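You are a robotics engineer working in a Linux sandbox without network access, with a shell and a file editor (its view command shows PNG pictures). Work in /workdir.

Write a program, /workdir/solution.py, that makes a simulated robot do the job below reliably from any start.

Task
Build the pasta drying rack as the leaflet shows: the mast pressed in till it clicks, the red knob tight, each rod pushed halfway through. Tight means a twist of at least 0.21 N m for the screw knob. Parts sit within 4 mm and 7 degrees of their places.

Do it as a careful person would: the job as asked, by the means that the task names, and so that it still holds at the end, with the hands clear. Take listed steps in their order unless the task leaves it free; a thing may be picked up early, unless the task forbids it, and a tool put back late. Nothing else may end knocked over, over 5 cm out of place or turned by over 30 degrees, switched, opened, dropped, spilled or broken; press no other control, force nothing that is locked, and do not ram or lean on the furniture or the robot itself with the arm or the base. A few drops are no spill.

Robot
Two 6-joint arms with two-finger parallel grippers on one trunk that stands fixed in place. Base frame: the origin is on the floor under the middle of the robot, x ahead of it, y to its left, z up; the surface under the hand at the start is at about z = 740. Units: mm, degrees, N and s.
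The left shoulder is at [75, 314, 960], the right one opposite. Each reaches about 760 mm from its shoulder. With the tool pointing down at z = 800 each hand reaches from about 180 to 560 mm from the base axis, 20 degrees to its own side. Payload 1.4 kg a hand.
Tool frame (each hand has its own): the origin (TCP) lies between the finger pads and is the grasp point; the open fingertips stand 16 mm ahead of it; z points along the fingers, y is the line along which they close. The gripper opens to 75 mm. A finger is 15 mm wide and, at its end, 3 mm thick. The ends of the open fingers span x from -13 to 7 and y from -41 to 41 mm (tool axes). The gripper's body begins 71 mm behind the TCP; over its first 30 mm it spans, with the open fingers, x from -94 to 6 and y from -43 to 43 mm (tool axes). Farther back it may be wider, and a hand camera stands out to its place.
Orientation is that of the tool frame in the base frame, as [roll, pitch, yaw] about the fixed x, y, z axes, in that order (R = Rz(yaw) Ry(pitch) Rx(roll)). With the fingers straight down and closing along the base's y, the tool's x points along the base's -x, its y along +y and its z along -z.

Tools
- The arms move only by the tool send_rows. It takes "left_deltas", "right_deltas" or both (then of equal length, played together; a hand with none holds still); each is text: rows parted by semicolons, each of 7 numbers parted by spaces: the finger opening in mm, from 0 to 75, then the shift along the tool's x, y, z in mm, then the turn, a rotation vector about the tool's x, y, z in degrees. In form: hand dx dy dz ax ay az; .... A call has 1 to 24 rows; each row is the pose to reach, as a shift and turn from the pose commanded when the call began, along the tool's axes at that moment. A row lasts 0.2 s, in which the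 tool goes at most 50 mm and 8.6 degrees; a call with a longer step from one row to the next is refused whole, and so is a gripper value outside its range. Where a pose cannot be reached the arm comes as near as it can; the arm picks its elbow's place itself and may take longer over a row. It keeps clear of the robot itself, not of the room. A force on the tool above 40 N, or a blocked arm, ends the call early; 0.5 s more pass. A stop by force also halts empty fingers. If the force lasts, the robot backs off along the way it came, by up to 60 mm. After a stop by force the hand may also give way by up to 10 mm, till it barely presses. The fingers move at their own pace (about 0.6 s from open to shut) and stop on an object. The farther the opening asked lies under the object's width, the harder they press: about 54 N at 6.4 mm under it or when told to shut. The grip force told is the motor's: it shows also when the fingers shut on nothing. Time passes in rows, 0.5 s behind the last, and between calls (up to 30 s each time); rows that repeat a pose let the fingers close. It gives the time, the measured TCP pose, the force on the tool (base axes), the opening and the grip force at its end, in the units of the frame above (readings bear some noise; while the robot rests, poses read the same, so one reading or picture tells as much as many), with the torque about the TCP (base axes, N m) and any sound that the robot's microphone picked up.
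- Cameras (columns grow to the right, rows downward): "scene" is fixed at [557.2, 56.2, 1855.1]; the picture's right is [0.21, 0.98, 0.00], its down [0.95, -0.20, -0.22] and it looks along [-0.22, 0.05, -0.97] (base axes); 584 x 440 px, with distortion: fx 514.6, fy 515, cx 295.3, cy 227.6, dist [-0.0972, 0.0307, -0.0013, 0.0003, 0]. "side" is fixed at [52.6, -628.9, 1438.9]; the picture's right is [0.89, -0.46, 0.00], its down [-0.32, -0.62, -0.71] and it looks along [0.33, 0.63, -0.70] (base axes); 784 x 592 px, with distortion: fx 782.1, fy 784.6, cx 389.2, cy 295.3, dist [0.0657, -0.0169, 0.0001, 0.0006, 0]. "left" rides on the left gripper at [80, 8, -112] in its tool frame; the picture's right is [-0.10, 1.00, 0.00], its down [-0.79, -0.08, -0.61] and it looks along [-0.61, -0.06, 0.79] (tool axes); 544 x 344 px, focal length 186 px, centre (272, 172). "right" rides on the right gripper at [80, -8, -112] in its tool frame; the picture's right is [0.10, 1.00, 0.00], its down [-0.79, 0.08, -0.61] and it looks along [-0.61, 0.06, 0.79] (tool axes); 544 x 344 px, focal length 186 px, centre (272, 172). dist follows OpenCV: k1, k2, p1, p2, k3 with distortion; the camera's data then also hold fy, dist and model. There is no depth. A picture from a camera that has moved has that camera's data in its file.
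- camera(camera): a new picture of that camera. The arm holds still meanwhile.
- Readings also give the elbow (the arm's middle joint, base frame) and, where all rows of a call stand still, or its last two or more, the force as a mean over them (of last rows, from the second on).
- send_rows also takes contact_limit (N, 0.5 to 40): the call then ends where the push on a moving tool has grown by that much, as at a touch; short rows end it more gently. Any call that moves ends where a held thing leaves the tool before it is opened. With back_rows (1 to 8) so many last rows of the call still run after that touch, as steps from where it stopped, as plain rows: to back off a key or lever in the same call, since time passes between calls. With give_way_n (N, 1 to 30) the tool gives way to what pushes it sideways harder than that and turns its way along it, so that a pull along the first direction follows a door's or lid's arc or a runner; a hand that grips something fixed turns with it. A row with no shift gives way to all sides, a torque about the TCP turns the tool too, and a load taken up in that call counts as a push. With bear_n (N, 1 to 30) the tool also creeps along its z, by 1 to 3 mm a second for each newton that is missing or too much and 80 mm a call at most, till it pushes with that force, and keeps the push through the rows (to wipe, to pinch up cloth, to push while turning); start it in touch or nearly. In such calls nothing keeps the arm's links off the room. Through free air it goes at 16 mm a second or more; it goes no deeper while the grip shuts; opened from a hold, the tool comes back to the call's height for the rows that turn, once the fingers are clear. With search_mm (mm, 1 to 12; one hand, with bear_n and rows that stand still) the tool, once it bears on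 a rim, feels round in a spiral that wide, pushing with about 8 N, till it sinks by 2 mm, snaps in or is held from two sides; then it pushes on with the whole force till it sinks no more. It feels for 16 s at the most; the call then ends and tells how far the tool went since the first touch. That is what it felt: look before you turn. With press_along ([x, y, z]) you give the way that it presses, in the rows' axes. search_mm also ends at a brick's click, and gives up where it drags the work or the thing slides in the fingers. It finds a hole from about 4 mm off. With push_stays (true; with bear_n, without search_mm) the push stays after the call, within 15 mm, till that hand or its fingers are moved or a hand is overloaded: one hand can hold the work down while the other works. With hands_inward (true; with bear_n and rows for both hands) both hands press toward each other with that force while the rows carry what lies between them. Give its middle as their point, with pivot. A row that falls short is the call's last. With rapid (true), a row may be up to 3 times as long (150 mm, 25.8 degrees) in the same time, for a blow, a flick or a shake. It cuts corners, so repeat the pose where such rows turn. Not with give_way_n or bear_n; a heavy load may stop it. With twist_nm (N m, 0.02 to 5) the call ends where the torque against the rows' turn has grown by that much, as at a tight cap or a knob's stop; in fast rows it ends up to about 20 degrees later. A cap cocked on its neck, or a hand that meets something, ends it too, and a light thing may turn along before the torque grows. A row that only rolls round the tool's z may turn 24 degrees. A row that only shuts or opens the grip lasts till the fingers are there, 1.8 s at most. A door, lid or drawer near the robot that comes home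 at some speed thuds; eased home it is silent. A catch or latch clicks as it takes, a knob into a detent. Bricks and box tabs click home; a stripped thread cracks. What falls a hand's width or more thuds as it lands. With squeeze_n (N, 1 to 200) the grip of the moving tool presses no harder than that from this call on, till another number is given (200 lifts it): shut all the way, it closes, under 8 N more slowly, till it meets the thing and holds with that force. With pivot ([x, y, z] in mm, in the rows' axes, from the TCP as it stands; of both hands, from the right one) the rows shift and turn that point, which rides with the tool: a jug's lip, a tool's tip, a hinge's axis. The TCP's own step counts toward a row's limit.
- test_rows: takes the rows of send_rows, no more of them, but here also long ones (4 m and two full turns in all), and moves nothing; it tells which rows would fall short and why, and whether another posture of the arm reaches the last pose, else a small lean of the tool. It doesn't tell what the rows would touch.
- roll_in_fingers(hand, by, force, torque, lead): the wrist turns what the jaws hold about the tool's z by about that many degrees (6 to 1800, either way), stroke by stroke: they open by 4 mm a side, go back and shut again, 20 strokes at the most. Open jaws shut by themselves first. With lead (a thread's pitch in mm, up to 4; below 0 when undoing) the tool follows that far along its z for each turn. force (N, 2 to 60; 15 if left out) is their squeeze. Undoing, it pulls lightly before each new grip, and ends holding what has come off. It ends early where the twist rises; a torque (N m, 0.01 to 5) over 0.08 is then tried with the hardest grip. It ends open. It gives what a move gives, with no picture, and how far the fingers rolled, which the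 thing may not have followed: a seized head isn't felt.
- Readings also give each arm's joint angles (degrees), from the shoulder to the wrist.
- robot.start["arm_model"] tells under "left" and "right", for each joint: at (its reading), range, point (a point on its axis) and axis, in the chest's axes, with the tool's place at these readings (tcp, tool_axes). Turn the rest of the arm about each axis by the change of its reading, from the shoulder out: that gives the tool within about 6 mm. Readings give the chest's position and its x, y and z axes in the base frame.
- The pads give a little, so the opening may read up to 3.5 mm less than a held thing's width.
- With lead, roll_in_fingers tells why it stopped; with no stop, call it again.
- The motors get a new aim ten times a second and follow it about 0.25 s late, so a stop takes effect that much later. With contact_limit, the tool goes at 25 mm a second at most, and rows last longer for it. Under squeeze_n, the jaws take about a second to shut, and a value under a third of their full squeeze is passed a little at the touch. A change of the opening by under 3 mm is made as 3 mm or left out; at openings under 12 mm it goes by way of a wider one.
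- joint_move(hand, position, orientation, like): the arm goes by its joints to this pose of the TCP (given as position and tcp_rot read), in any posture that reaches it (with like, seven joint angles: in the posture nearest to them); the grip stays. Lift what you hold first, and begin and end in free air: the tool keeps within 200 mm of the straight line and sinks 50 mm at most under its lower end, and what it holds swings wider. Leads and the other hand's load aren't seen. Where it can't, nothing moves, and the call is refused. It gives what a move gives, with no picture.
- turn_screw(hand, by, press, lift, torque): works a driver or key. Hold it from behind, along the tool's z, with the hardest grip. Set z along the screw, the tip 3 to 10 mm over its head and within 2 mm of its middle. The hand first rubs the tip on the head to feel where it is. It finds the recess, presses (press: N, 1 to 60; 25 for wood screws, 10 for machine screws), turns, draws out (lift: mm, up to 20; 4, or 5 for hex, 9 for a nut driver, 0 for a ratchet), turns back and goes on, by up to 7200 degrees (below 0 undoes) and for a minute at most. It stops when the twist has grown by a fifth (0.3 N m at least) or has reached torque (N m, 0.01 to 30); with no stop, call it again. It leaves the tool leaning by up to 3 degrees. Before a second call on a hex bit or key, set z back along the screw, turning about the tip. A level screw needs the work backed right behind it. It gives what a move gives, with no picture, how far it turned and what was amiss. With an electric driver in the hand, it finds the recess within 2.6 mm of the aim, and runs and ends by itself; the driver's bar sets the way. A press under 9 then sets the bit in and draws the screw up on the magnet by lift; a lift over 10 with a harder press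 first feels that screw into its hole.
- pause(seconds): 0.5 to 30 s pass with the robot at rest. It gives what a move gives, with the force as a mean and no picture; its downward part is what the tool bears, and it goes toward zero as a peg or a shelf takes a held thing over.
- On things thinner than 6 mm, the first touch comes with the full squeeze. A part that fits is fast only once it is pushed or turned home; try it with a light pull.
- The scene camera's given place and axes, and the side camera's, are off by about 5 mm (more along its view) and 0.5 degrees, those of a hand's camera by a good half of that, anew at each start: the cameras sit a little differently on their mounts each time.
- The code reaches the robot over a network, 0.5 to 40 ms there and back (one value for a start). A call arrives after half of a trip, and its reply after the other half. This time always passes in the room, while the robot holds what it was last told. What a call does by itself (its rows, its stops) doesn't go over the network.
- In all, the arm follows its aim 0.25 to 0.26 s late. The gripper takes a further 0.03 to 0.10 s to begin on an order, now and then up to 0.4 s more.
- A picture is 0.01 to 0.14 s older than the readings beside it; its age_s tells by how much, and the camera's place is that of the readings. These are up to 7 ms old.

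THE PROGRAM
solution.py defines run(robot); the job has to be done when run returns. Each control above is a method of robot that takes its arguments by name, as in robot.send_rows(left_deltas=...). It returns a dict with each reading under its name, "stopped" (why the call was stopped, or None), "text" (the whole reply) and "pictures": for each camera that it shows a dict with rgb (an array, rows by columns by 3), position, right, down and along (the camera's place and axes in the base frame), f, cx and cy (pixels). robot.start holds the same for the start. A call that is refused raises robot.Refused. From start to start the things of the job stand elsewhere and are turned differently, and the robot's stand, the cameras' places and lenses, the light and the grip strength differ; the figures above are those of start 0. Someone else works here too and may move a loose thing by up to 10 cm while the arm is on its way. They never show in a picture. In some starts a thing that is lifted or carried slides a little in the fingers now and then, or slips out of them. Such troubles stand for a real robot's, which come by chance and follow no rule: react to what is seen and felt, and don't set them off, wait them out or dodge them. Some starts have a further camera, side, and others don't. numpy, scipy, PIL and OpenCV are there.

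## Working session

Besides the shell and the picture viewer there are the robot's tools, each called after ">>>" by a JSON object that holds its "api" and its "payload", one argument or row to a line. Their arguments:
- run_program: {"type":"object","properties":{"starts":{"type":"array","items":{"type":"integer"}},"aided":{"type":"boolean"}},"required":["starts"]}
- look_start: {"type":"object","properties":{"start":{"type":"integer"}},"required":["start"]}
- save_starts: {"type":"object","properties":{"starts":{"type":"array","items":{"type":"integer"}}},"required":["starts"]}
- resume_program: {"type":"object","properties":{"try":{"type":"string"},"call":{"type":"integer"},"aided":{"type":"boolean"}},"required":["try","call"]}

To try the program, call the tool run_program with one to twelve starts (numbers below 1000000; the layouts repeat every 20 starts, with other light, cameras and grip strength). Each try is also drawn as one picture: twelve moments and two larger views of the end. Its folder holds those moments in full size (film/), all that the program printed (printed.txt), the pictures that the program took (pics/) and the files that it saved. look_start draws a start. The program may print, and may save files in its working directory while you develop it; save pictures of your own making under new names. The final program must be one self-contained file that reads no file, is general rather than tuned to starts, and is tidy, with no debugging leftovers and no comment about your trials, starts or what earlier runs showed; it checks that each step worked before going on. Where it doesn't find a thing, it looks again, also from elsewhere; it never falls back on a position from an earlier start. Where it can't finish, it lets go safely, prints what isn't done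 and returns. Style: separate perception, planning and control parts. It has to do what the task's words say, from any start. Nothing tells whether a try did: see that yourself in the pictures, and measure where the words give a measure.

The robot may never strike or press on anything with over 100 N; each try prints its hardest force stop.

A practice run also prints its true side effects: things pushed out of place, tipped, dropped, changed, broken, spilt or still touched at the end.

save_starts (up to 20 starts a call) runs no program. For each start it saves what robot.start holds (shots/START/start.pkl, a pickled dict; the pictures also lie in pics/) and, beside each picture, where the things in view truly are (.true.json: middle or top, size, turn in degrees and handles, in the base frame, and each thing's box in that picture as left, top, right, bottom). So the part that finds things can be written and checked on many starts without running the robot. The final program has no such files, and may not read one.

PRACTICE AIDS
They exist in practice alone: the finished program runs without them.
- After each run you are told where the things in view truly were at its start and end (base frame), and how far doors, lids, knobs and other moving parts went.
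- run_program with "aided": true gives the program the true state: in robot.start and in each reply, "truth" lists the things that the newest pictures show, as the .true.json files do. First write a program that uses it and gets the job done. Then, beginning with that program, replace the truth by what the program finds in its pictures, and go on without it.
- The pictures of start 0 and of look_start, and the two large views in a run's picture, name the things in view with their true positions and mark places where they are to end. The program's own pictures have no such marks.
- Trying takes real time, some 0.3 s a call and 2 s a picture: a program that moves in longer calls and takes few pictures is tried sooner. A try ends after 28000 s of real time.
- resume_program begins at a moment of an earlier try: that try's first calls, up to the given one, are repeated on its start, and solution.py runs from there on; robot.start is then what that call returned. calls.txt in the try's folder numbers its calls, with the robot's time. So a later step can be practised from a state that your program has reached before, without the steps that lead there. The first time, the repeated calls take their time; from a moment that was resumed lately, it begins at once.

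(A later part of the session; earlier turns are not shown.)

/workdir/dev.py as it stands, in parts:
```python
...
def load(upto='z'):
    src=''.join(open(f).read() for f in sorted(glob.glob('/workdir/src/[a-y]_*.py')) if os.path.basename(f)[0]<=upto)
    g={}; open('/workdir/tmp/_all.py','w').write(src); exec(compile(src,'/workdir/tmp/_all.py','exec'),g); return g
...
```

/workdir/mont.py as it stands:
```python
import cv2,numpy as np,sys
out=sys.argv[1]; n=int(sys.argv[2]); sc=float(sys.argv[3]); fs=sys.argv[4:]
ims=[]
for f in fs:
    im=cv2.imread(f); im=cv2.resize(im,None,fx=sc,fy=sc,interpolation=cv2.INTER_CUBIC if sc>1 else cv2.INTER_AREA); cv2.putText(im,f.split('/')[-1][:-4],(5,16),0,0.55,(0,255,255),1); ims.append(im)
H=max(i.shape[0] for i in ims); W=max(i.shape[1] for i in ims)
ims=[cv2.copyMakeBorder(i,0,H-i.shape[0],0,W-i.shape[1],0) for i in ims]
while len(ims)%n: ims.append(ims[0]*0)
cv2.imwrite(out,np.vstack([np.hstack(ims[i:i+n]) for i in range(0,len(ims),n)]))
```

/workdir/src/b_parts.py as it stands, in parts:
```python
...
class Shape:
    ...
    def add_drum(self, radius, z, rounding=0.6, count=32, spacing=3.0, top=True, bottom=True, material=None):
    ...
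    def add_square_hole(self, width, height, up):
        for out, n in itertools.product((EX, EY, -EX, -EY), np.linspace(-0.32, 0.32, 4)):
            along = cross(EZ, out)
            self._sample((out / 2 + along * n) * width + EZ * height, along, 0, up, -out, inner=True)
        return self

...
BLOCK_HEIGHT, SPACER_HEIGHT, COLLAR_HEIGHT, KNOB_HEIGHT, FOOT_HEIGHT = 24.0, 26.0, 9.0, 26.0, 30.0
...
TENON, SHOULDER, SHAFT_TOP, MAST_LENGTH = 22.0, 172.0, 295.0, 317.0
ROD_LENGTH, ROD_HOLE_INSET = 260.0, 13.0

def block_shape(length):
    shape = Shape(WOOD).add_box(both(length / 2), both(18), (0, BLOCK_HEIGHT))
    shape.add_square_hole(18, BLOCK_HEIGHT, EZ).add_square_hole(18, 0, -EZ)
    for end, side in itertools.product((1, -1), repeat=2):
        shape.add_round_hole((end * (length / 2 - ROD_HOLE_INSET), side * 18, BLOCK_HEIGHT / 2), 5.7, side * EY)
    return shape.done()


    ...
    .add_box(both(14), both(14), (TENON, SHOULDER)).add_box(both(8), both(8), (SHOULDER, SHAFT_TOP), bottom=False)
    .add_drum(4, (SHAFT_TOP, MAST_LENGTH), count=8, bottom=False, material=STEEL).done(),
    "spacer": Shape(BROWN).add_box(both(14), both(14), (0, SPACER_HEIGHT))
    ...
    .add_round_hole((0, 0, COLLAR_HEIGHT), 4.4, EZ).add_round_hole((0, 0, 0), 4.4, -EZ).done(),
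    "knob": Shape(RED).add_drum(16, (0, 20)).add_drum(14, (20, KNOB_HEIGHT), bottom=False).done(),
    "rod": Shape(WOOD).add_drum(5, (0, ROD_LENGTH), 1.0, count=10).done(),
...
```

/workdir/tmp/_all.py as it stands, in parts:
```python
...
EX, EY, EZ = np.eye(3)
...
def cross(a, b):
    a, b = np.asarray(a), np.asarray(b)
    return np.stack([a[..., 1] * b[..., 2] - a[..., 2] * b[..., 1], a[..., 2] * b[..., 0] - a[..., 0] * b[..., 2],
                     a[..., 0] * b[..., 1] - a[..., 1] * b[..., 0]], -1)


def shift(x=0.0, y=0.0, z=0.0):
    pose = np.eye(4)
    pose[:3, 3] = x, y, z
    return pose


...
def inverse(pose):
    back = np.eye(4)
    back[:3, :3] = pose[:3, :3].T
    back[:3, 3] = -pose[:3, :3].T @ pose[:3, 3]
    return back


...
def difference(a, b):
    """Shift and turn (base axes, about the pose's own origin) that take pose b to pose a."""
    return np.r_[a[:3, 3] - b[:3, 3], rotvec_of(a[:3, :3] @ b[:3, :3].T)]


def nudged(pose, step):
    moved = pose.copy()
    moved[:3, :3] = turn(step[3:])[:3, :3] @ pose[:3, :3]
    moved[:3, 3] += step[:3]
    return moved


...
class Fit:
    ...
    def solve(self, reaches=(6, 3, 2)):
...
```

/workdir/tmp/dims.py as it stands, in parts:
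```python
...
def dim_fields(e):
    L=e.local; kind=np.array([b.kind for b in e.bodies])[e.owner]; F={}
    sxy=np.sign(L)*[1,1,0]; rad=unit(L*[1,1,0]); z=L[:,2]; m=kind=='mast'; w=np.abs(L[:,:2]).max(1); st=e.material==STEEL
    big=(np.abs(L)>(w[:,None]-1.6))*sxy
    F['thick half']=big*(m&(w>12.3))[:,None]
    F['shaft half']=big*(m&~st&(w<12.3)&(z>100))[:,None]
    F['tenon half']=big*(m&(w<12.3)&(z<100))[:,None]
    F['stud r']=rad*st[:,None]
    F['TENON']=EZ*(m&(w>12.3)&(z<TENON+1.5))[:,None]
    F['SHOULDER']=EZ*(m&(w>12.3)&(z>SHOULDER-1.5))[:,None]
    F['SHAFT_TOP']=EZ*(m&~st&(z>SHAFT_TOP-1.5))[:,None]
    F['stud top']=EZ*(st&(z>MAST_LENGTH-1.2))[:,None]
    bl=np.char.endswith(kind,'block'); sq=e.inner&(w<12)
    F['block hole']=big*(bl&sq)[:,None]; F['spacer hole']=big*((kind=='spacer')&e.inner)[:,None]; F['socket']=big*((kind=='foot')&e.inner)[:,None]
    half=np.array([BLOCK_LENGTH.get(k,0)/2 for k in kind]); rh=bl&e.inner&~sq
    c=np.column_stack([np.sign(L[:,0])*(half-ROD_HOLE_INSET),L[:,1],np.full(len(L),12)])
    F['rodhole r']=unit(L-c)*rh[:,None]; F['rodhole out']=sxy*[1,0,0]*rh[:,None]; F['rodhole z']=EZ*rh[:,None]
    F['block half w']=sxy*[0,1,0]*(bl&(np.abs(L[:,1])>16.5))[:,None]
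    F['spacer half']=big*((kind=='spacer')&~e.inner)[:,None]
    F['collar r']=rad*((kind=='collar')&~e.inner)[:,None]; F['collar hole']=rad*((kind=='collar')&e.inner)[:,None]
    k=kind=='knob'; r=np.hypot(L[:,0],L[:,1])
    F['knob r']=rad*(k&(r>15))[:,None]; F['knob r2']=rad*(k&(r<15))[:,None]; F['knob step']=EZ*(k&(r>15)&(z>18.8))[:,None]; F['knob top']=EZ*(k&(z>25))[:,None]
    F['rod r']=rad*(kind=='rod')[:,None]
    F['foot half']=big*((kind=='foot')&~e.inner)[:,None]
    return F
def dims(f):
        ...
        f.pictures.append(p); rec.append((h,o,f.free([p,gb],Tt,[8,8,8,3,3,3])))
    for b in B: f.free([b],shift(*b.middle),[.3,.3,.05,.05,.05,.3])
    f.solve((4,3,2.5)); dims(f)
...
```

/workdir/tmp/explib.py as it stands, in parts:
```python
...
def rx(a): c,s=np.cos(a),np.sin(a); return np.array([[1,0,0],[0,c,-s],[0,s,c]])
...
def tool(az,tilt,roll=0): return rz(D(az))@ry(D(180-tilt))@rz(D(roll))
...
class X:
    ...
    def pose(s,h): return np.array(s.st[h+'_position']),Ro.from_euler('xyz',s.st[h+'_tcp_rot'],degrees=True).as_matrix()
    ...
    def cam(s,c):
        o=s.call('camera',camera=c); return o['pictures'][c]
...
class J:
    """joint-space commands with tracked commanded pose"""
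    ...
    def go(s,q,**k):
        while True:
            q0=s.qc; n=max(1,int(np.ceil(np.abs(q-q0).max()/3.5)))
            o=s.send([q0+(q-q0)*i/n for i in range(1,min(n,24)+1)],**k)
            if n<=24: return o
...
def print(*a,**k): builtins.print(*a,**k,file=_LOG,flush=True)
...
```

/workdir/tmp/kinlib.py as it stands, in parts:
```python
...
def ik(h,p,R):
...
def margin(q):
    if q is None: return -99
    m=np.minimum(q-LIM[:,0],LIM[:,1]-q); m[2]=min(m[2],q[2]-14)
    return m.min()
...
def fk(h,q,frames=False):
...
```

View /workdir/tmp/a.png

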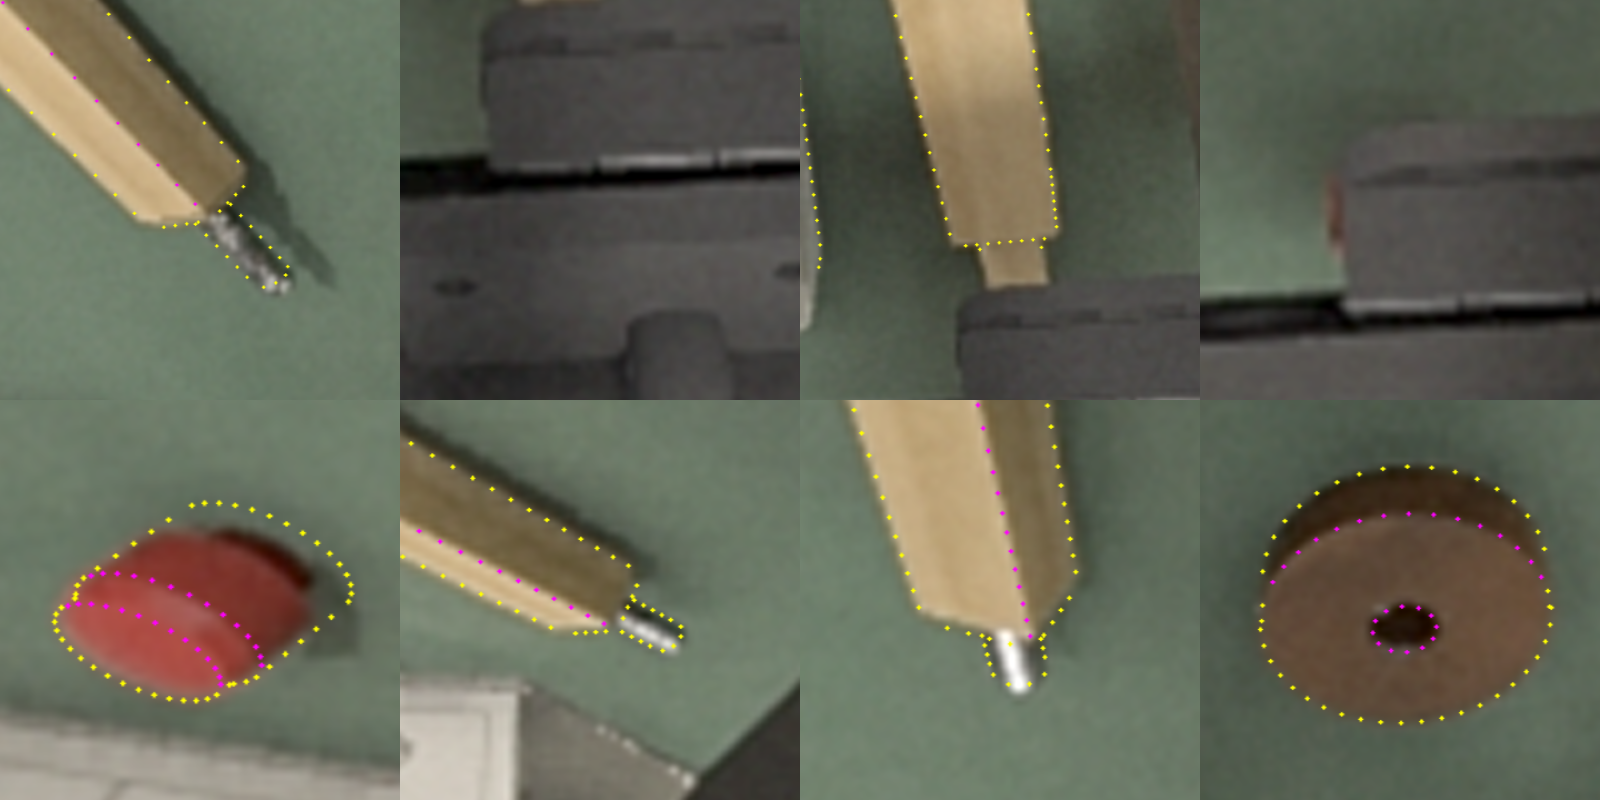

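```bash
cd /workdir; python3 - <<'E'
s=open('src/b_parts.py').read()
s=s.replace('.add_drum(16, (0, 20)).add_drum(14, (20, KNOB_HEIGHT), bottom=False)','.add_drum(11, (0, 7), top=False).add_drum(16, (7, 21))\n    .add_drum(14, (21, KNOB_HEIGHT), bottom=False)').replace("add_drum(4, (SHAFT","add_drum(3.3, (SHAFT").replace("add_square_hole(18,","add_square_hole(17.5,").replace("260.0, 13.0","260.0, 14.0")
open('src/b_parts.py','w').write(s)
s=open('tmp/dims.py').read()
s=s.replace("[.3,.3,.05,.05,.05,.3])","[.3 if b.kind!='mast' else 3,.3,.05,.05,.05,.3])")
s=s.replace("F['knob r2']=rad*(k&(r<15))[:,None];","F['knob r2']=rad*(k&(r<15)&(z>15))[:,None]; F['knob neck']=rad*(k&(r<13)&(z<15))[:,None]; F['knob low']=EZ*(k&(r>15)&(z<8))[:,None];").replace("z>18.8","z>19.8")
s=s.replace("    ims=[]\n","    print([b.middle for b in B if b.kind=='mast'])\n    ims=[]\n")
open('tmp/dims.py','w').write(s)
E
./py tmp/dims.py
cat > tmp/cal1.py <<'E'
from dev import *
sys.path.insert(0,'tmp'); import kin
from scipy.optimize import least_squares
def FK(h,q): p,R=kin.fk(h,q); T=shift(*p); T[:3,:3]=R; return T
def run(D,h,terms,show=False):
    D=[d for d in D if d[0]==h]; Q=[kin.ik(h,*kin.pose(d[1],h)) for d in D]
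    def pred(x,q):
        p,R,P,A=kin.fk(h,q,True); T0=FK(h,q)
        com=[(P[1]+P[2])/2,(P[2]+P[3])/2,P[4],P[4]+R[:,2]*80]; m=[1.3,1.0,.8,.7]; first=[1,2,3,5]
        tau=np.array([sum(A[j]@np.cross(c-P[j],[0,0,-9.81*mm])/1000 for c,mm,f in zip(com,m,first) if j<=f) for j in range(6)])
        dq=x[:6]+x[18:24]*tau+x[24:30]*np.radians(q-Q[0])
        T=FK(h,q+dq); b=shift(*P[0]); return b@nudged(np.eye(4),x[12:18])@inverse(b)@T@shift(80,0,-112)@nudged(np.eye(4),x[6:12])@shift(-80,0,112)
    sig=np.r_[[4]*6,[3]*3,[.4]*3,np.array([10,10,10,2,2,2])*(1 if 'b' in terms else 1e-4),np.array([.3,.3,.3,1,1,1])*(1 if 'g' in terms else 1e-4),np.ones(6)*(2 if 's' in terms else 1e-4)]
    def res(x,raw=False):
        r=[difference(d[2],pred(x,q)) for d,q in zip(D,Q)]
        if raw: return np.array(r)
        return np.r_[np.concatenate([np.linalg.solve(np.linalg.cholesky(d[3]+np.diag([.5,.5,.5,.15,.15,.15])**2),e) for d,e in zip(D,r)]),x/sig]
    o=least_squares(res,np.zeros(30),x_scale=sig); r=res(o.x,True)
    print(h,terms,'cost %.0f'%(2*o.cost),'n',6*len(D),'rms',r.std(0)); print('  dq',o.x[:6],'cam',o.x[6:12],'base',o.x[12:18],'\n  grav',o.x[18:24],'scale',o.x[24:])
    if show: print(r)
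if __name__=='__main__':
    D=pickle.load(open('tmp/fit003b.pkl','rb'))
    for t in ('','b','g','bg','s','bgs'): run(D,'left',t,t=='bg')
E
./py tmp/cal1.py
```

```text
thick half +0.32(0.03); shaft half +0.38(0.02); tenon half +0.18(0.09); stud r +0.31(0.10); TENON -2.47(0.27); SHOULDER -1.67(0.25); SHAFT_TOP -3.40(0.28); stud top -3.06(0.34); block hole -0.20(0.06); spacer hole -0.28(0.11); socket -0.15(0.14); rodhole r +0.03(0.10); rodhole out -0.08(0.14); rodhole z +0.30(0.15); block half w +0.11(0.02); spacer half -0.03(0.04); collar r +0.24(0.06); collar hole -0.16(0.16); knob r -0.29(0.06); knob r2 +0.32(0.08); knob neck -0.31(0.11); knob low -0.79(0.13); knob step -0.70(0.14); knob top -2.18(0.12); rod r -0.03(0.02); foot half +0.24(0.04); bias px -0.21(0.02); bias per log contrast -0.01(0.02)
rms 0.34223720917451667
[array([361.43, 180.4 , 754.01])]
left  cost 1325 n 90 rms [1.74 3.47 2.16 0.34 0.48 0.2 ]
  dq [ 1.71  1.16 -0.86  3.26  3.59  0.35] cam [-9.05 -2.6  -0.65 -0.24 -1.02  0.1 ] base [ 0.  0. -0.  0. -0.  0.] 
  grav [-0. -0.  0.  0.  0.  0.] scale [-0. -0. -0. -0. -0. -0.]
left b cost 249 n 90 rms [0.76 0.97 1.13 0.26 0.44 0.2 ]
  dq [ 0.91  0.85 -0.04  2.67  3.17 -0.25] cam [-1.04 -2.05 -6.07  0.2  -0.41  0.08] base [10.77  2.86 -5.5   0.16 -0.65  0.23] 
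  grav [-0.  0.  0.  0.  0.  0.] scale [-0.  0. -0. -0. -0. -0.]
left g cost 1152 n 90 rms [1.61 3.4  1.62 0.3  0.36 0.22]
  dq [ 1.65  0.77 -2.02  3.74  3.6   0.33] cam [-9.79 -2.05  2.24 -0.27 -1.24  0.08] base [ 0.  0. -0.  0. -0.  0.] 
  grav [ 0.   -0.    0.25  0.29  5.08 -0.  ] scale [-0. -0.  0. -0. -0. -0.]
left bg cost 179 n 90 rms [0.71 0.92 1.02 0.22 0.22 0.21]
  dq [ 0.89 -0.22  0.71  3.1   3.1  -0.22] cam [-0.34 -1.48 -1.03  0.22 -0.46  0.05] base [11.47  2.62 -3.7   0.12 -0.64  0.22] 
  grav [ 0.    0.07 -0.21  1.03  1.48 -0.  ] scale [ 0. -0.  0. -0. -0. -0.]
[[-1.18 -0.32 -0.78 -0.02 -0.16  0.16]
 [ 0.33 -0.31  0.93 -0.29  0.14 -0.29]
 [-0.01  1.15  0.7   0.06 -0.23  0.38]
 [-1.08  0.26 -0.62  0.03  0.21  0.06]
 [ 0.43  0.78 -0.13 -0.35  0.11  0.08]
 [ 0.87 -1.03  0.4   0.21 -0.23 -0.03]
 [ 0.06 -0.99  0.69  0.01 -0.13  0.12]
 [ 0.26 -1.14  1.24  0.63  0.47 -0.41]
 [-0.6  -0.   -2.69  0.02  0.3  -0.15]
 [-0.33 -0.18 -0.8  -0.   -0.03 -0.17]
 [ 0.53  2.11 -0.59  0.03 -0.17  0.09]
 [-0.68  0.3   0.38  0.03  0.25 -0.09]
 [ 1.35  0.39  0.03 -0.12 -0.06  0.26]
 [-0.81 -1.12  1.64  0.18 -0.04 -0.23]
 [ 0.36 -1.1  -0.06  0.27 -0.32  0.13]]
left s cost 632 n 90 rms [1.77 1.52 1.46 0.29 0.38 0.47]
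  dq [ 0.38  1.44 -2.37  3.91  3.12 -0.75] cam [-4.6  -0.58  4.32  0.2  -1.1   0.01] base [ 0.  0. -0.  0. -0.  0.] 
  grav [0. 0. 0. 0. 0. 0.] scale [-1.23 -0.53 -0.4  -1.23 -3.95 -1.09]
left bgs cost 168 n 90 rms [0.73 0.9  1.   0.2  0.21 0.21]
  dq [ 0.86 -0.38 -0.07  3.24  3.03 -0.33] cam [-0.7  -1.5   0.07  0.31 -0.51  0.05] base [10.87  2.67 -4.47  0.13 -0.67  0.21] 
  grav [ 0.    0.08 -0.09  0.55  0.16 -0.  ] scale [-0.04  0.03 -0.   -0.69 -1.57 -0.13]
```

```bash
cd /workdir
cat > tmp/e3.py <<'E'
def margin_ok(h,p,R): return margin(ik(h,p,R))
def main(x):
    c=x.r.start['pictures']['side']; v=np.array(c['along']); u=np.array(c['right']); w=np.array(c['down'])
    r=J(x,'right'); a=J(x,'left')
    for name,axis,g in (('y',1,75),('x',0,75),('x',0,10),('z',2,75)):
        best=None
        for sg in (1,-1):
            for ang in range(0,360,10):
                for d in (520,560,600):
                    e1=u*np.cos(D(ang))+w*np.sin(D(ang)); R=np.zeros((3,3)); R[:,axis]=sg*v; R[:,(axis+1)%3]=e1; R[:,(axis+2)%3]=np.cross(sg*v,e1)
                    p=np.array(c['position'])+v*d+R@[20,0,90]+u*60
                    q=ik('right',p,R); m=margin(q)
                    if m>3 and p[2]>900 and p[0]>220 and (axis!=2 or sg==-1):
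                        sc=min(m,15)-abs(q[0])*0.05
                        if best is None or sc>best[0]: best=(sc,q,sg,ang,d,p)
        print(name,best)
        if best is None: continue
        r.g=g; r.go(best[1]); r.go(best[1]); x.cam('side')
    r.g=75; r.go(ik('right',np.array([250,-420,1000.]),tool(-20,0)))
    rng=np.random.default_rng(1); n=0
    while n<26:
        p=np.array([rng.uniform(250,520),rng.uniform(-20,400),rng.uniform(880,1090)]); az=np.degrees(np.arctan2(p[1]-300,p[0]-60))
        R=tool(az+rng.uniform(-50,50),rng.uniform(-10,45))@rx(D(rng.uniform(-35,35))); q=ik('left',p,R)
        if margin(q)<6: continue
        a.go(q); x.cam('left'); n+=1
        if n%3==0:
            sg=np.sign(rng.normal(size=6)); a.go(q+3*sg); a.go(q); x.cam('left'); a.go(q-3*sg); a.go(q); x.cam('left')
E
cat tmp/kinlib.py tmp/explib.py tmp/e3.py > solution.py
```

```text
(no output)
```

>>> {"api": "run_program", "payload": {
  "starts": [0,8]
}}

```text
start 0: the program ran to its end; ended at 119 s after 93 calls; force stops 0; side effects: none; picture: runs/006_start0/film.png
truly, at the start (base frame, mm): marble foot middle [339.0, 57.0, 755.0], turned -92.0 degrees; short cross block middle [257.0, 535.0, 752.0], turned -126.0 degrees; drying rod middle [365.0, -129.0, 757.0], turned -85.0 degrees; drying rod middle [368.0, -164.0, 757.0], turned -85.0 degrees; square spacer middle [593.0, 291.0, 753.0], turned -112.0 degrees; medium cross block middle [478.0, 370.0, 752.0], turned -177.0 degrees; drying rod middle [372.0, -200.0, 757.0], turned -85.0 degrees; drying rod middle [375.0, -236.0, 757.0], turned -85.0 degrees; square spacer middle [336.0, 441.0, 753.0], turned 122.0 degrees; long cross block middle [297.0, 297.0, 752.0], turned -51.0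 degrees; drying rod middle [378.0, -272.0, 757.0], turned -85.0 degrees; drying rod middle [382.0, -308.0, 757.0], turned -85.0 degrees; round collar middle [601.0, 411.0, 744.0], turned 123.0 degrees; rack mast middle [364.0, 180.0, 754.0], turned -83.0 degrees; screw knob middle [505.0, -12.0, 753.0], turned 36.0 degrees; rod rest middle [373.0, -218.0, 749.0], turned -85.0 degrees
truly, at the end (base frame, mm): marble foot middle [339.0, 57.0, 755.0], turned -92.0 degrees; short cross block middle [257.0, 535.0, 752.0], turned -126.0 degrees; drying rod middle [365.0, -129.0, 757.0], turned -85.0 degrees; drying rod middle [368.0, -164.0, 757.0], turned -85.0 degrees; square spacer middle [593.0, 291.0, 753.0], turned -112.0 degrees; medium cross block middle [478.0, 370.0, 752.0], turned -177.0 degrees; drying rod middle [372.0, -200.0, 757.0], turned -85.0 degrees; drying rod middle [375.0, -236.0, 757.0], turned -85.0 degrees; square spacer middle [336.0, 441.0, 753.0], turned 122.0 degrees; long cross block middle [297.0, 297.0, 752.0], turned -51.0 degrees; drying rod middle [378.0, -272.0, 757.0], turned -85.0 degrees; drying rod middle [382.0, -308.0, 757.0], turned -85.0 degrees; round collar middle [601.0, 411.0, 744.0], turned 123.0 degrees; rack mast middle [364.0, 180.0, 754.0], turned -83.0 degrees; screw knob middle [505.0, -12.0, 753.0], turned 36.0 degrees; rod rest middle [373.0, -218.0, 749.0], turned -85.0 degrees

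start 8: the program ran to its end; ended at 126 s after 94 calls; force stops 0; side effects: none; picture: runs/006_start8/film.png
truly, at the start (base frame, mm): marble foot middle [447.0, 33.0, 755.0], turned 106.0 degrees; short cross block middle [540.0, 393.0, 752.0], turned -50.0 degrees; drying rod middle [372.0, -104.0, 757.0], turned -80.0 degrees; drying rod middle [379.0, -139.0, 757.0], turned -80.0 degrees; square spacer middle [197.0, 327.0, 753.0], turned -23.0 degrees; medium cross block middle [419.0, 325.0, 752.0], turned 14.0 degrees; drying rod middle [385.0, -174.0, 757.0], turned -80.0 degrees; drying rod middle [392.0, -210.0, 757.0], turned -80.0 degrees; square spacer middle [622.0, 208.0, 753.0], turned 93.0 degrees; long cross block middle [271.0, 299.0, 752.0], turned -99.0 degrees; drying rod middle [399.0, -245.0, 757.0], turned -80.0 degrees; drying rod middle [405.0, -281.0, 757.0], turned -80.0 degrees; round collar middle [347.0, 460.0, 744.0], turned -110.0 degrees; rack mast middle [354.0, 162.0, 754.0], turned -94.0 degrees; screw knob middle [278.0, -10.0, 753.0], turned 138.0 degrees; rod rest middle [389.0, -192.0, 749.0], turned -80.0 degrees
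truly, at the end (base frame, mm): marble foot middle [447.0, 33.0, 755.0], turned 106.0 degrees; short cross block middle [540.0, 393.0, 752.0], turned -50.0 degrees; drying rod middle [372.0, -104.0, 757.0], turned -80.0 degrees; drying rod middle [379.0, -139.0, 757.0], turned -80.0 degrees; square spacer middle [197.0, 327.0, 753.0], turned -23.0 degrees; medium cross block middle [419.0, 325.0, 752.0], turned 14.0 degrees; drying rod middle [385.0, -174.0, 757.0], turned -80.0 degrees; drying rod middle [392.0, -210.0, 757.0], turned -80.0 degrees; square spacer middle [622.0, 208.0, 753.0], turned 93.0 degrees; long cross block middle [271.0, 299.0, 752.0], turned -99.0 degrees; drying rod middle [399.0, -245.0, 757.0], turned -80.0 degrees; drying rod middle [405.0, -281.0, 757.0], turned -80.0 degrees; round collar middle [347.0, 460.0, 744.0], turned -110.0 degrees; rack mast middle [354.0, 162.0, 754.0], turned -94.0 degrees; screw knob middle [278.0, -10.0, 753.0], turned 138.0 degrees; rod rest middle [389.0, -192.0, 749.0], turned -80.0 degrees
```

```bash
cd /workdir; cat runs/006*0/log.txt; python3 mont.py tmp/a.png 2 1 $(ls runs/006_start0/pics/*side.png | tail -n +2)
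```

```text
y (np.float64(14.616980804253682), array([  7.66, -11.35, 118.45,  67.05,  51.58,  19.56]), 1, 60, 520, array([272.23, -393.68, 1012.01]))
x (np.float64(14.977692186182326), array([  0.45, -48.96, 157.54,  -9.93,  34.40,  50.02]), 1, 280, 520, array([356.12, -363.83, 1049.64]))
x (np.float64(14.977692186182326), array([  0.45, -48.96, 157.54,  -9.93,  34.40,  50.02]), 1, 280, 520, array([356.12, -363.83, 1049.64]))
z None
Traceback (most recent call last):
  File "solution.py", line 97, in run
    try: main(x)
         ~~~~^^^
  File "solution.py", line 127, in main
    sg=np.sign(rng.normal(size=6)); a.go(q+3*sg); a.go(q); x.cam('left'); a.go(q-3*sg); a.go(q); x.cam('left')
                                    ~~~~^^^^^^^^
  File "solution.py", line 87, in go
    o=s.send([q0+(q-q0)*i/n for i in range(1,min(n,24)+1)],**k)
  File "solution.py", line 81, in send
    o=s.x.rows(s.h,rows,**k); r=rows[-1]
  File "solution.py", line 55, in rows
    return s.call('send_rows',**{h+'_deltas':';'.join(' '.join('%.2f'%v for v in r) for r in rows)},**k)
           ~~~~~~^^^^^^^^^^^^^^^^^^^^^^^^^^^^^^^^^^^^^^^^^^^^^^^^^^^^^^^^^^^^^^^^^^^^^^^^^^^^^^^^^^^^^^^
  File "solution.py", line 53, in call
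    t=time.time(); o=getattr(s.r,name)(**k); s.st.update(o); s.log.append((name,k,o)); s.dt=time.time()-t; return o
                     ~~~~~~~~~~~~~~~~~^^^^^
Refused: row 1 steps farther than a row can; nothing moved
```

View /workdir/tmp/a.png

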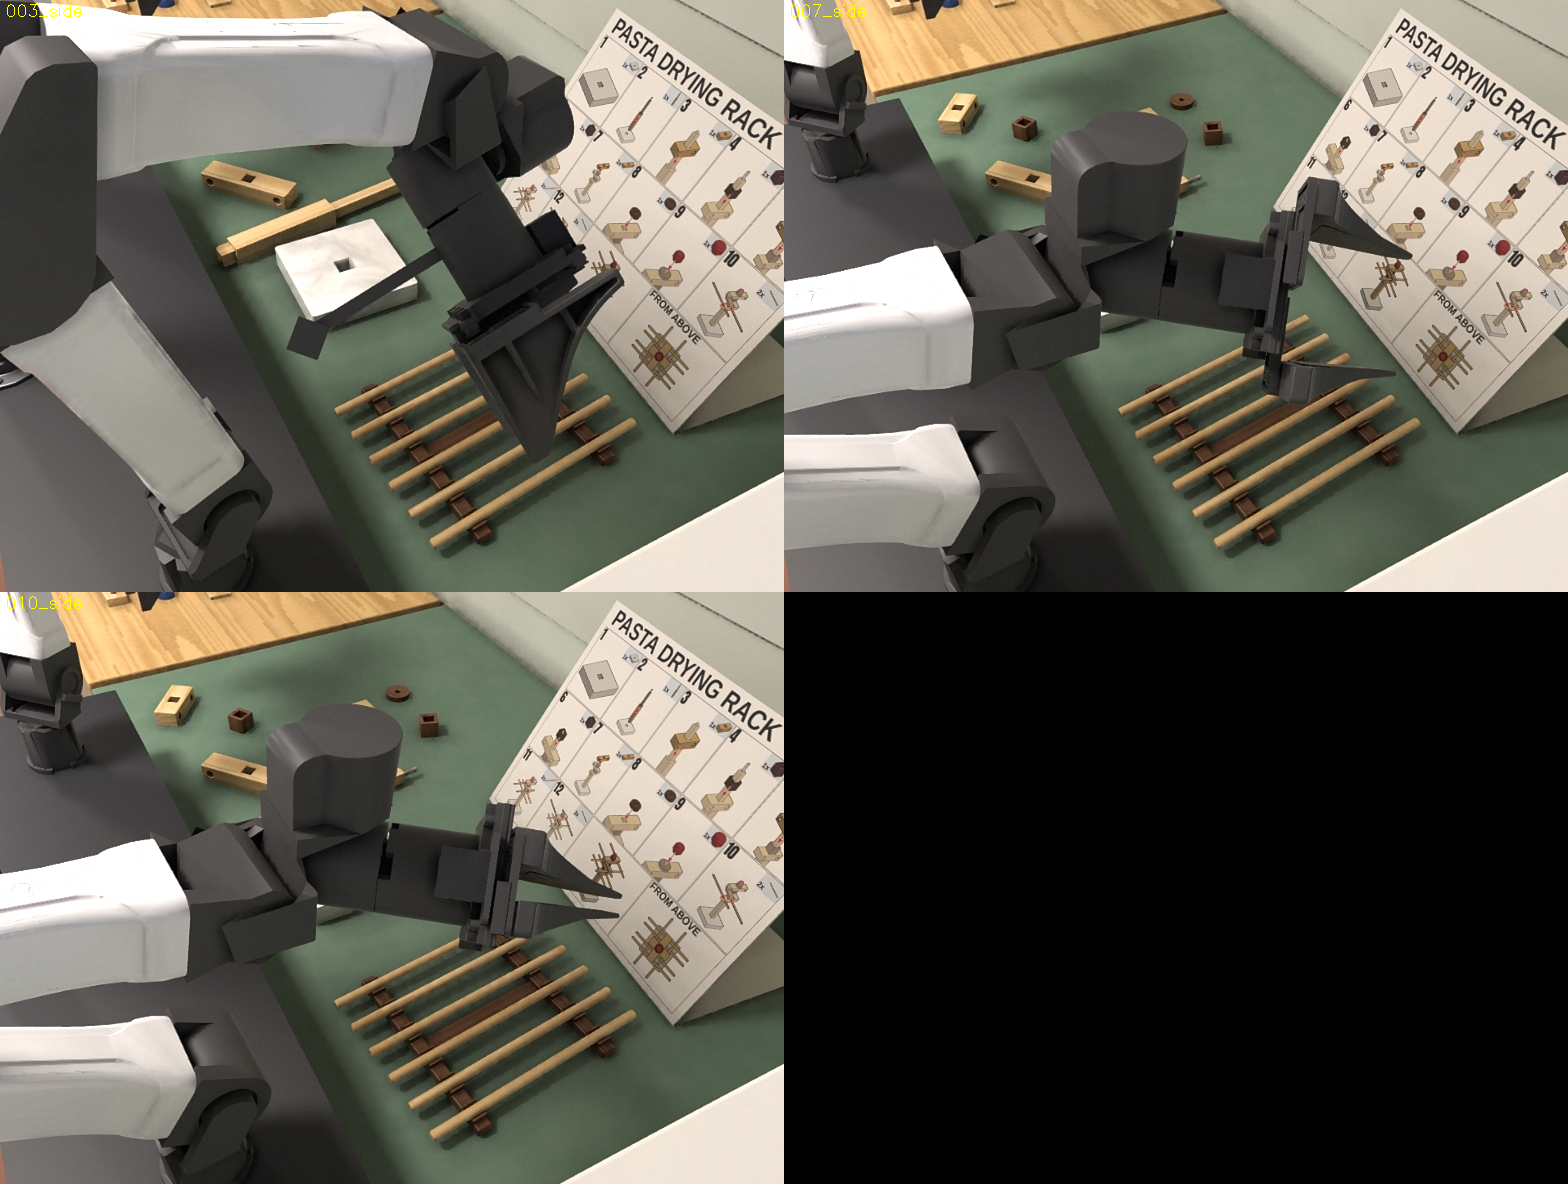

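```bash
cd /workdir; ls -la . src tmp runs
```

```text
.:
total 60
drwxr-xr-x  8 agent agent 4096 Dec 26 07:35 .
drwxr-xr-x 22 root  root  4096 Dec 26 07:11 ..
-rw-r--r--  1 agent agent  583 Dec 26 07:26 crop.py
-rw-r--r--  1 agent agent 2086 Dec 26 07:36 dev.py
-rw-r--r--  1 agent agent  577 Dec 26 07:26 mont.py
drwxr-xr-x  2 agent agent 4096 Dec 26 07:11 pics
-rwxr-xr-x  1 agent agent  116 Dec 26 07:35 py
drwxr-xr-x  9 agent agent 4096 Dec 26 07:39 runs
drwxr-xr-x 22 agent agent 4096 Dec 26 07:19 shots
-rw-r--r--  1 agent agent 6612 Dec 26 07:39 solution.py
drwxr-xr-x  2 agent agent 4096 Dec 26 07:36 src
drwxr-xr-x  3 agent agent 4096 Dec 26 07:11 start0
drwxr-xr-x  2 agent agent 4096 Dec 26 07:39 tmp

runs:
total 36
drwxr-xr-x 9 agent agent 4096 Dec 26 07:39 .
drwxr-xr-x 8 agent agent 4096 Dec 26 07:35 ..
drwxr-xr-x 3 agent agent 4096 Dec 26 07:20 002_start4
drwxr-xr-x 4 agent agent 4096 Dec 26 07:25 003_start0
drwxr-xr-x 4 agent agent 4096 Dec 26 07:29 004_start0
drwxr-xr-x 4 agent agent 4096 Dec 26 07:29 004_start17
drwxr-xr-x 4 agent agent 4096 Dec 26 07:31 005_start0
drwxr-xr-x 4 agent agent 4096 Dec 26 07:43 006_start0
drwxr-xr-x 4 agent agent 4096 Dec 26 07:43 006_start8

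src:
total 40
drwxr-xr-x 2 agent agent  4096 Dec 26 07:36 .
drwxr-xr-x 8 agent agent  4096 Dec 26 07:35 ..
-rw-r--r-- 1 agent agent  3923 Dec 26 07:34 a_geometry.py
-rw-r--r-- 1 agent agent  6076 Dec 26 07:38 b_parts.py
-rw-r--r-- 1 agent agent 17750 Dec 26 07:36 d_vision.py

tmp:
total 48684
drwxr-xr-x 2 agent agent     4096 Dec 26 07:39 .
drwxr-xr-x 8 agent agent     4096 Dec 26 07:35 ..
-rw-r--r-- 1 agent agent    27749 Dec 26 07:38 _all.py
-rw-r--r-- 1 agent agent  1902709 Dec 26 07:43 a.png
-rw-r--r-- 1 agent agent     1610 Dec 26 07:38 cal1.py
-rw-r--r-- 1 agent agent     1600 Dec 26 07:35 col.py
-rw-r--r-- 1 agent agent     4907 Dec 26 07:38 dims.py
-rw-r--r-- 1 agent agent     1088 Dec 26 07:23 e1.py
-rw-r--r-- 1 agent agent     1707 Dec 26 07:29 e2.py
-rw-r--r-- 1 agent agent     1552 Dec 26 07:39 e3.py
-rw-r--r-- 1 agent agent     3116 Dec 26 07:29 explib.py
-rw-r--r-- 1 agent agent 13463914 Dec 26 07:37 fit003.pkl
-rw-r--r-- 1 agent agent 12905172 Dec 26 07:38 fit003b.pkl
-rw-r--r-- 1 agent agent      585 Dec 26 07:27 id1.py
-rw-r--r-- 1 agent agent     2589 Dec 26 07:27 kin.py
-rw-r--r-- 1 agent agent      837 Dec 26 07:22 kin0.py
-rw-r--r-- 1 agent agent     1944 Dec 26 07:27 kinlib.py
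-rw-r--r-- 1 agent agent      491 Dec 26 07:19 leaf.py
-rw-r--r-- 1 agent agent  1395723 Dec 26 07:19 leaf0.png
-rw-r--r-- 1 agent agent     1271 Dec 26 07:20 leaf2.py
-rw-r--r-- 1 agent agent  4687313 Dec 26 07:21 leafs.png
-rw-r--r-- 1 agent agent  3467449 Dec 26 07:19 m_scene_0.png
-rw-r--r-- 1 agent agent  3615527 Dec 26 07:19 m_scene_1.png
-rw-r--r-- 1 agent agent   797070 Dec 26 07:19 m_scene_2.png
-rw-r--r-- 1 agent agent  3345094 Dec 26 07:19 m_side_0.png
-rw-r--r-- 1 agent agent  3374305 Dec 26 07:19 m_side_1.png
-rw-r--r-- 1 agent agent   772404 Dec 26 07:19 m_side_2.png
-rw-r--r-- 1 agent agent     1470 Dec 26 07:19 mont.py
-rw-r--r-- 1 agent agent      567 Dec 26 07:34 v1.py
-rw-r--r-- 1 agent agent     1207 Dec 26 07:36 v2.py
```

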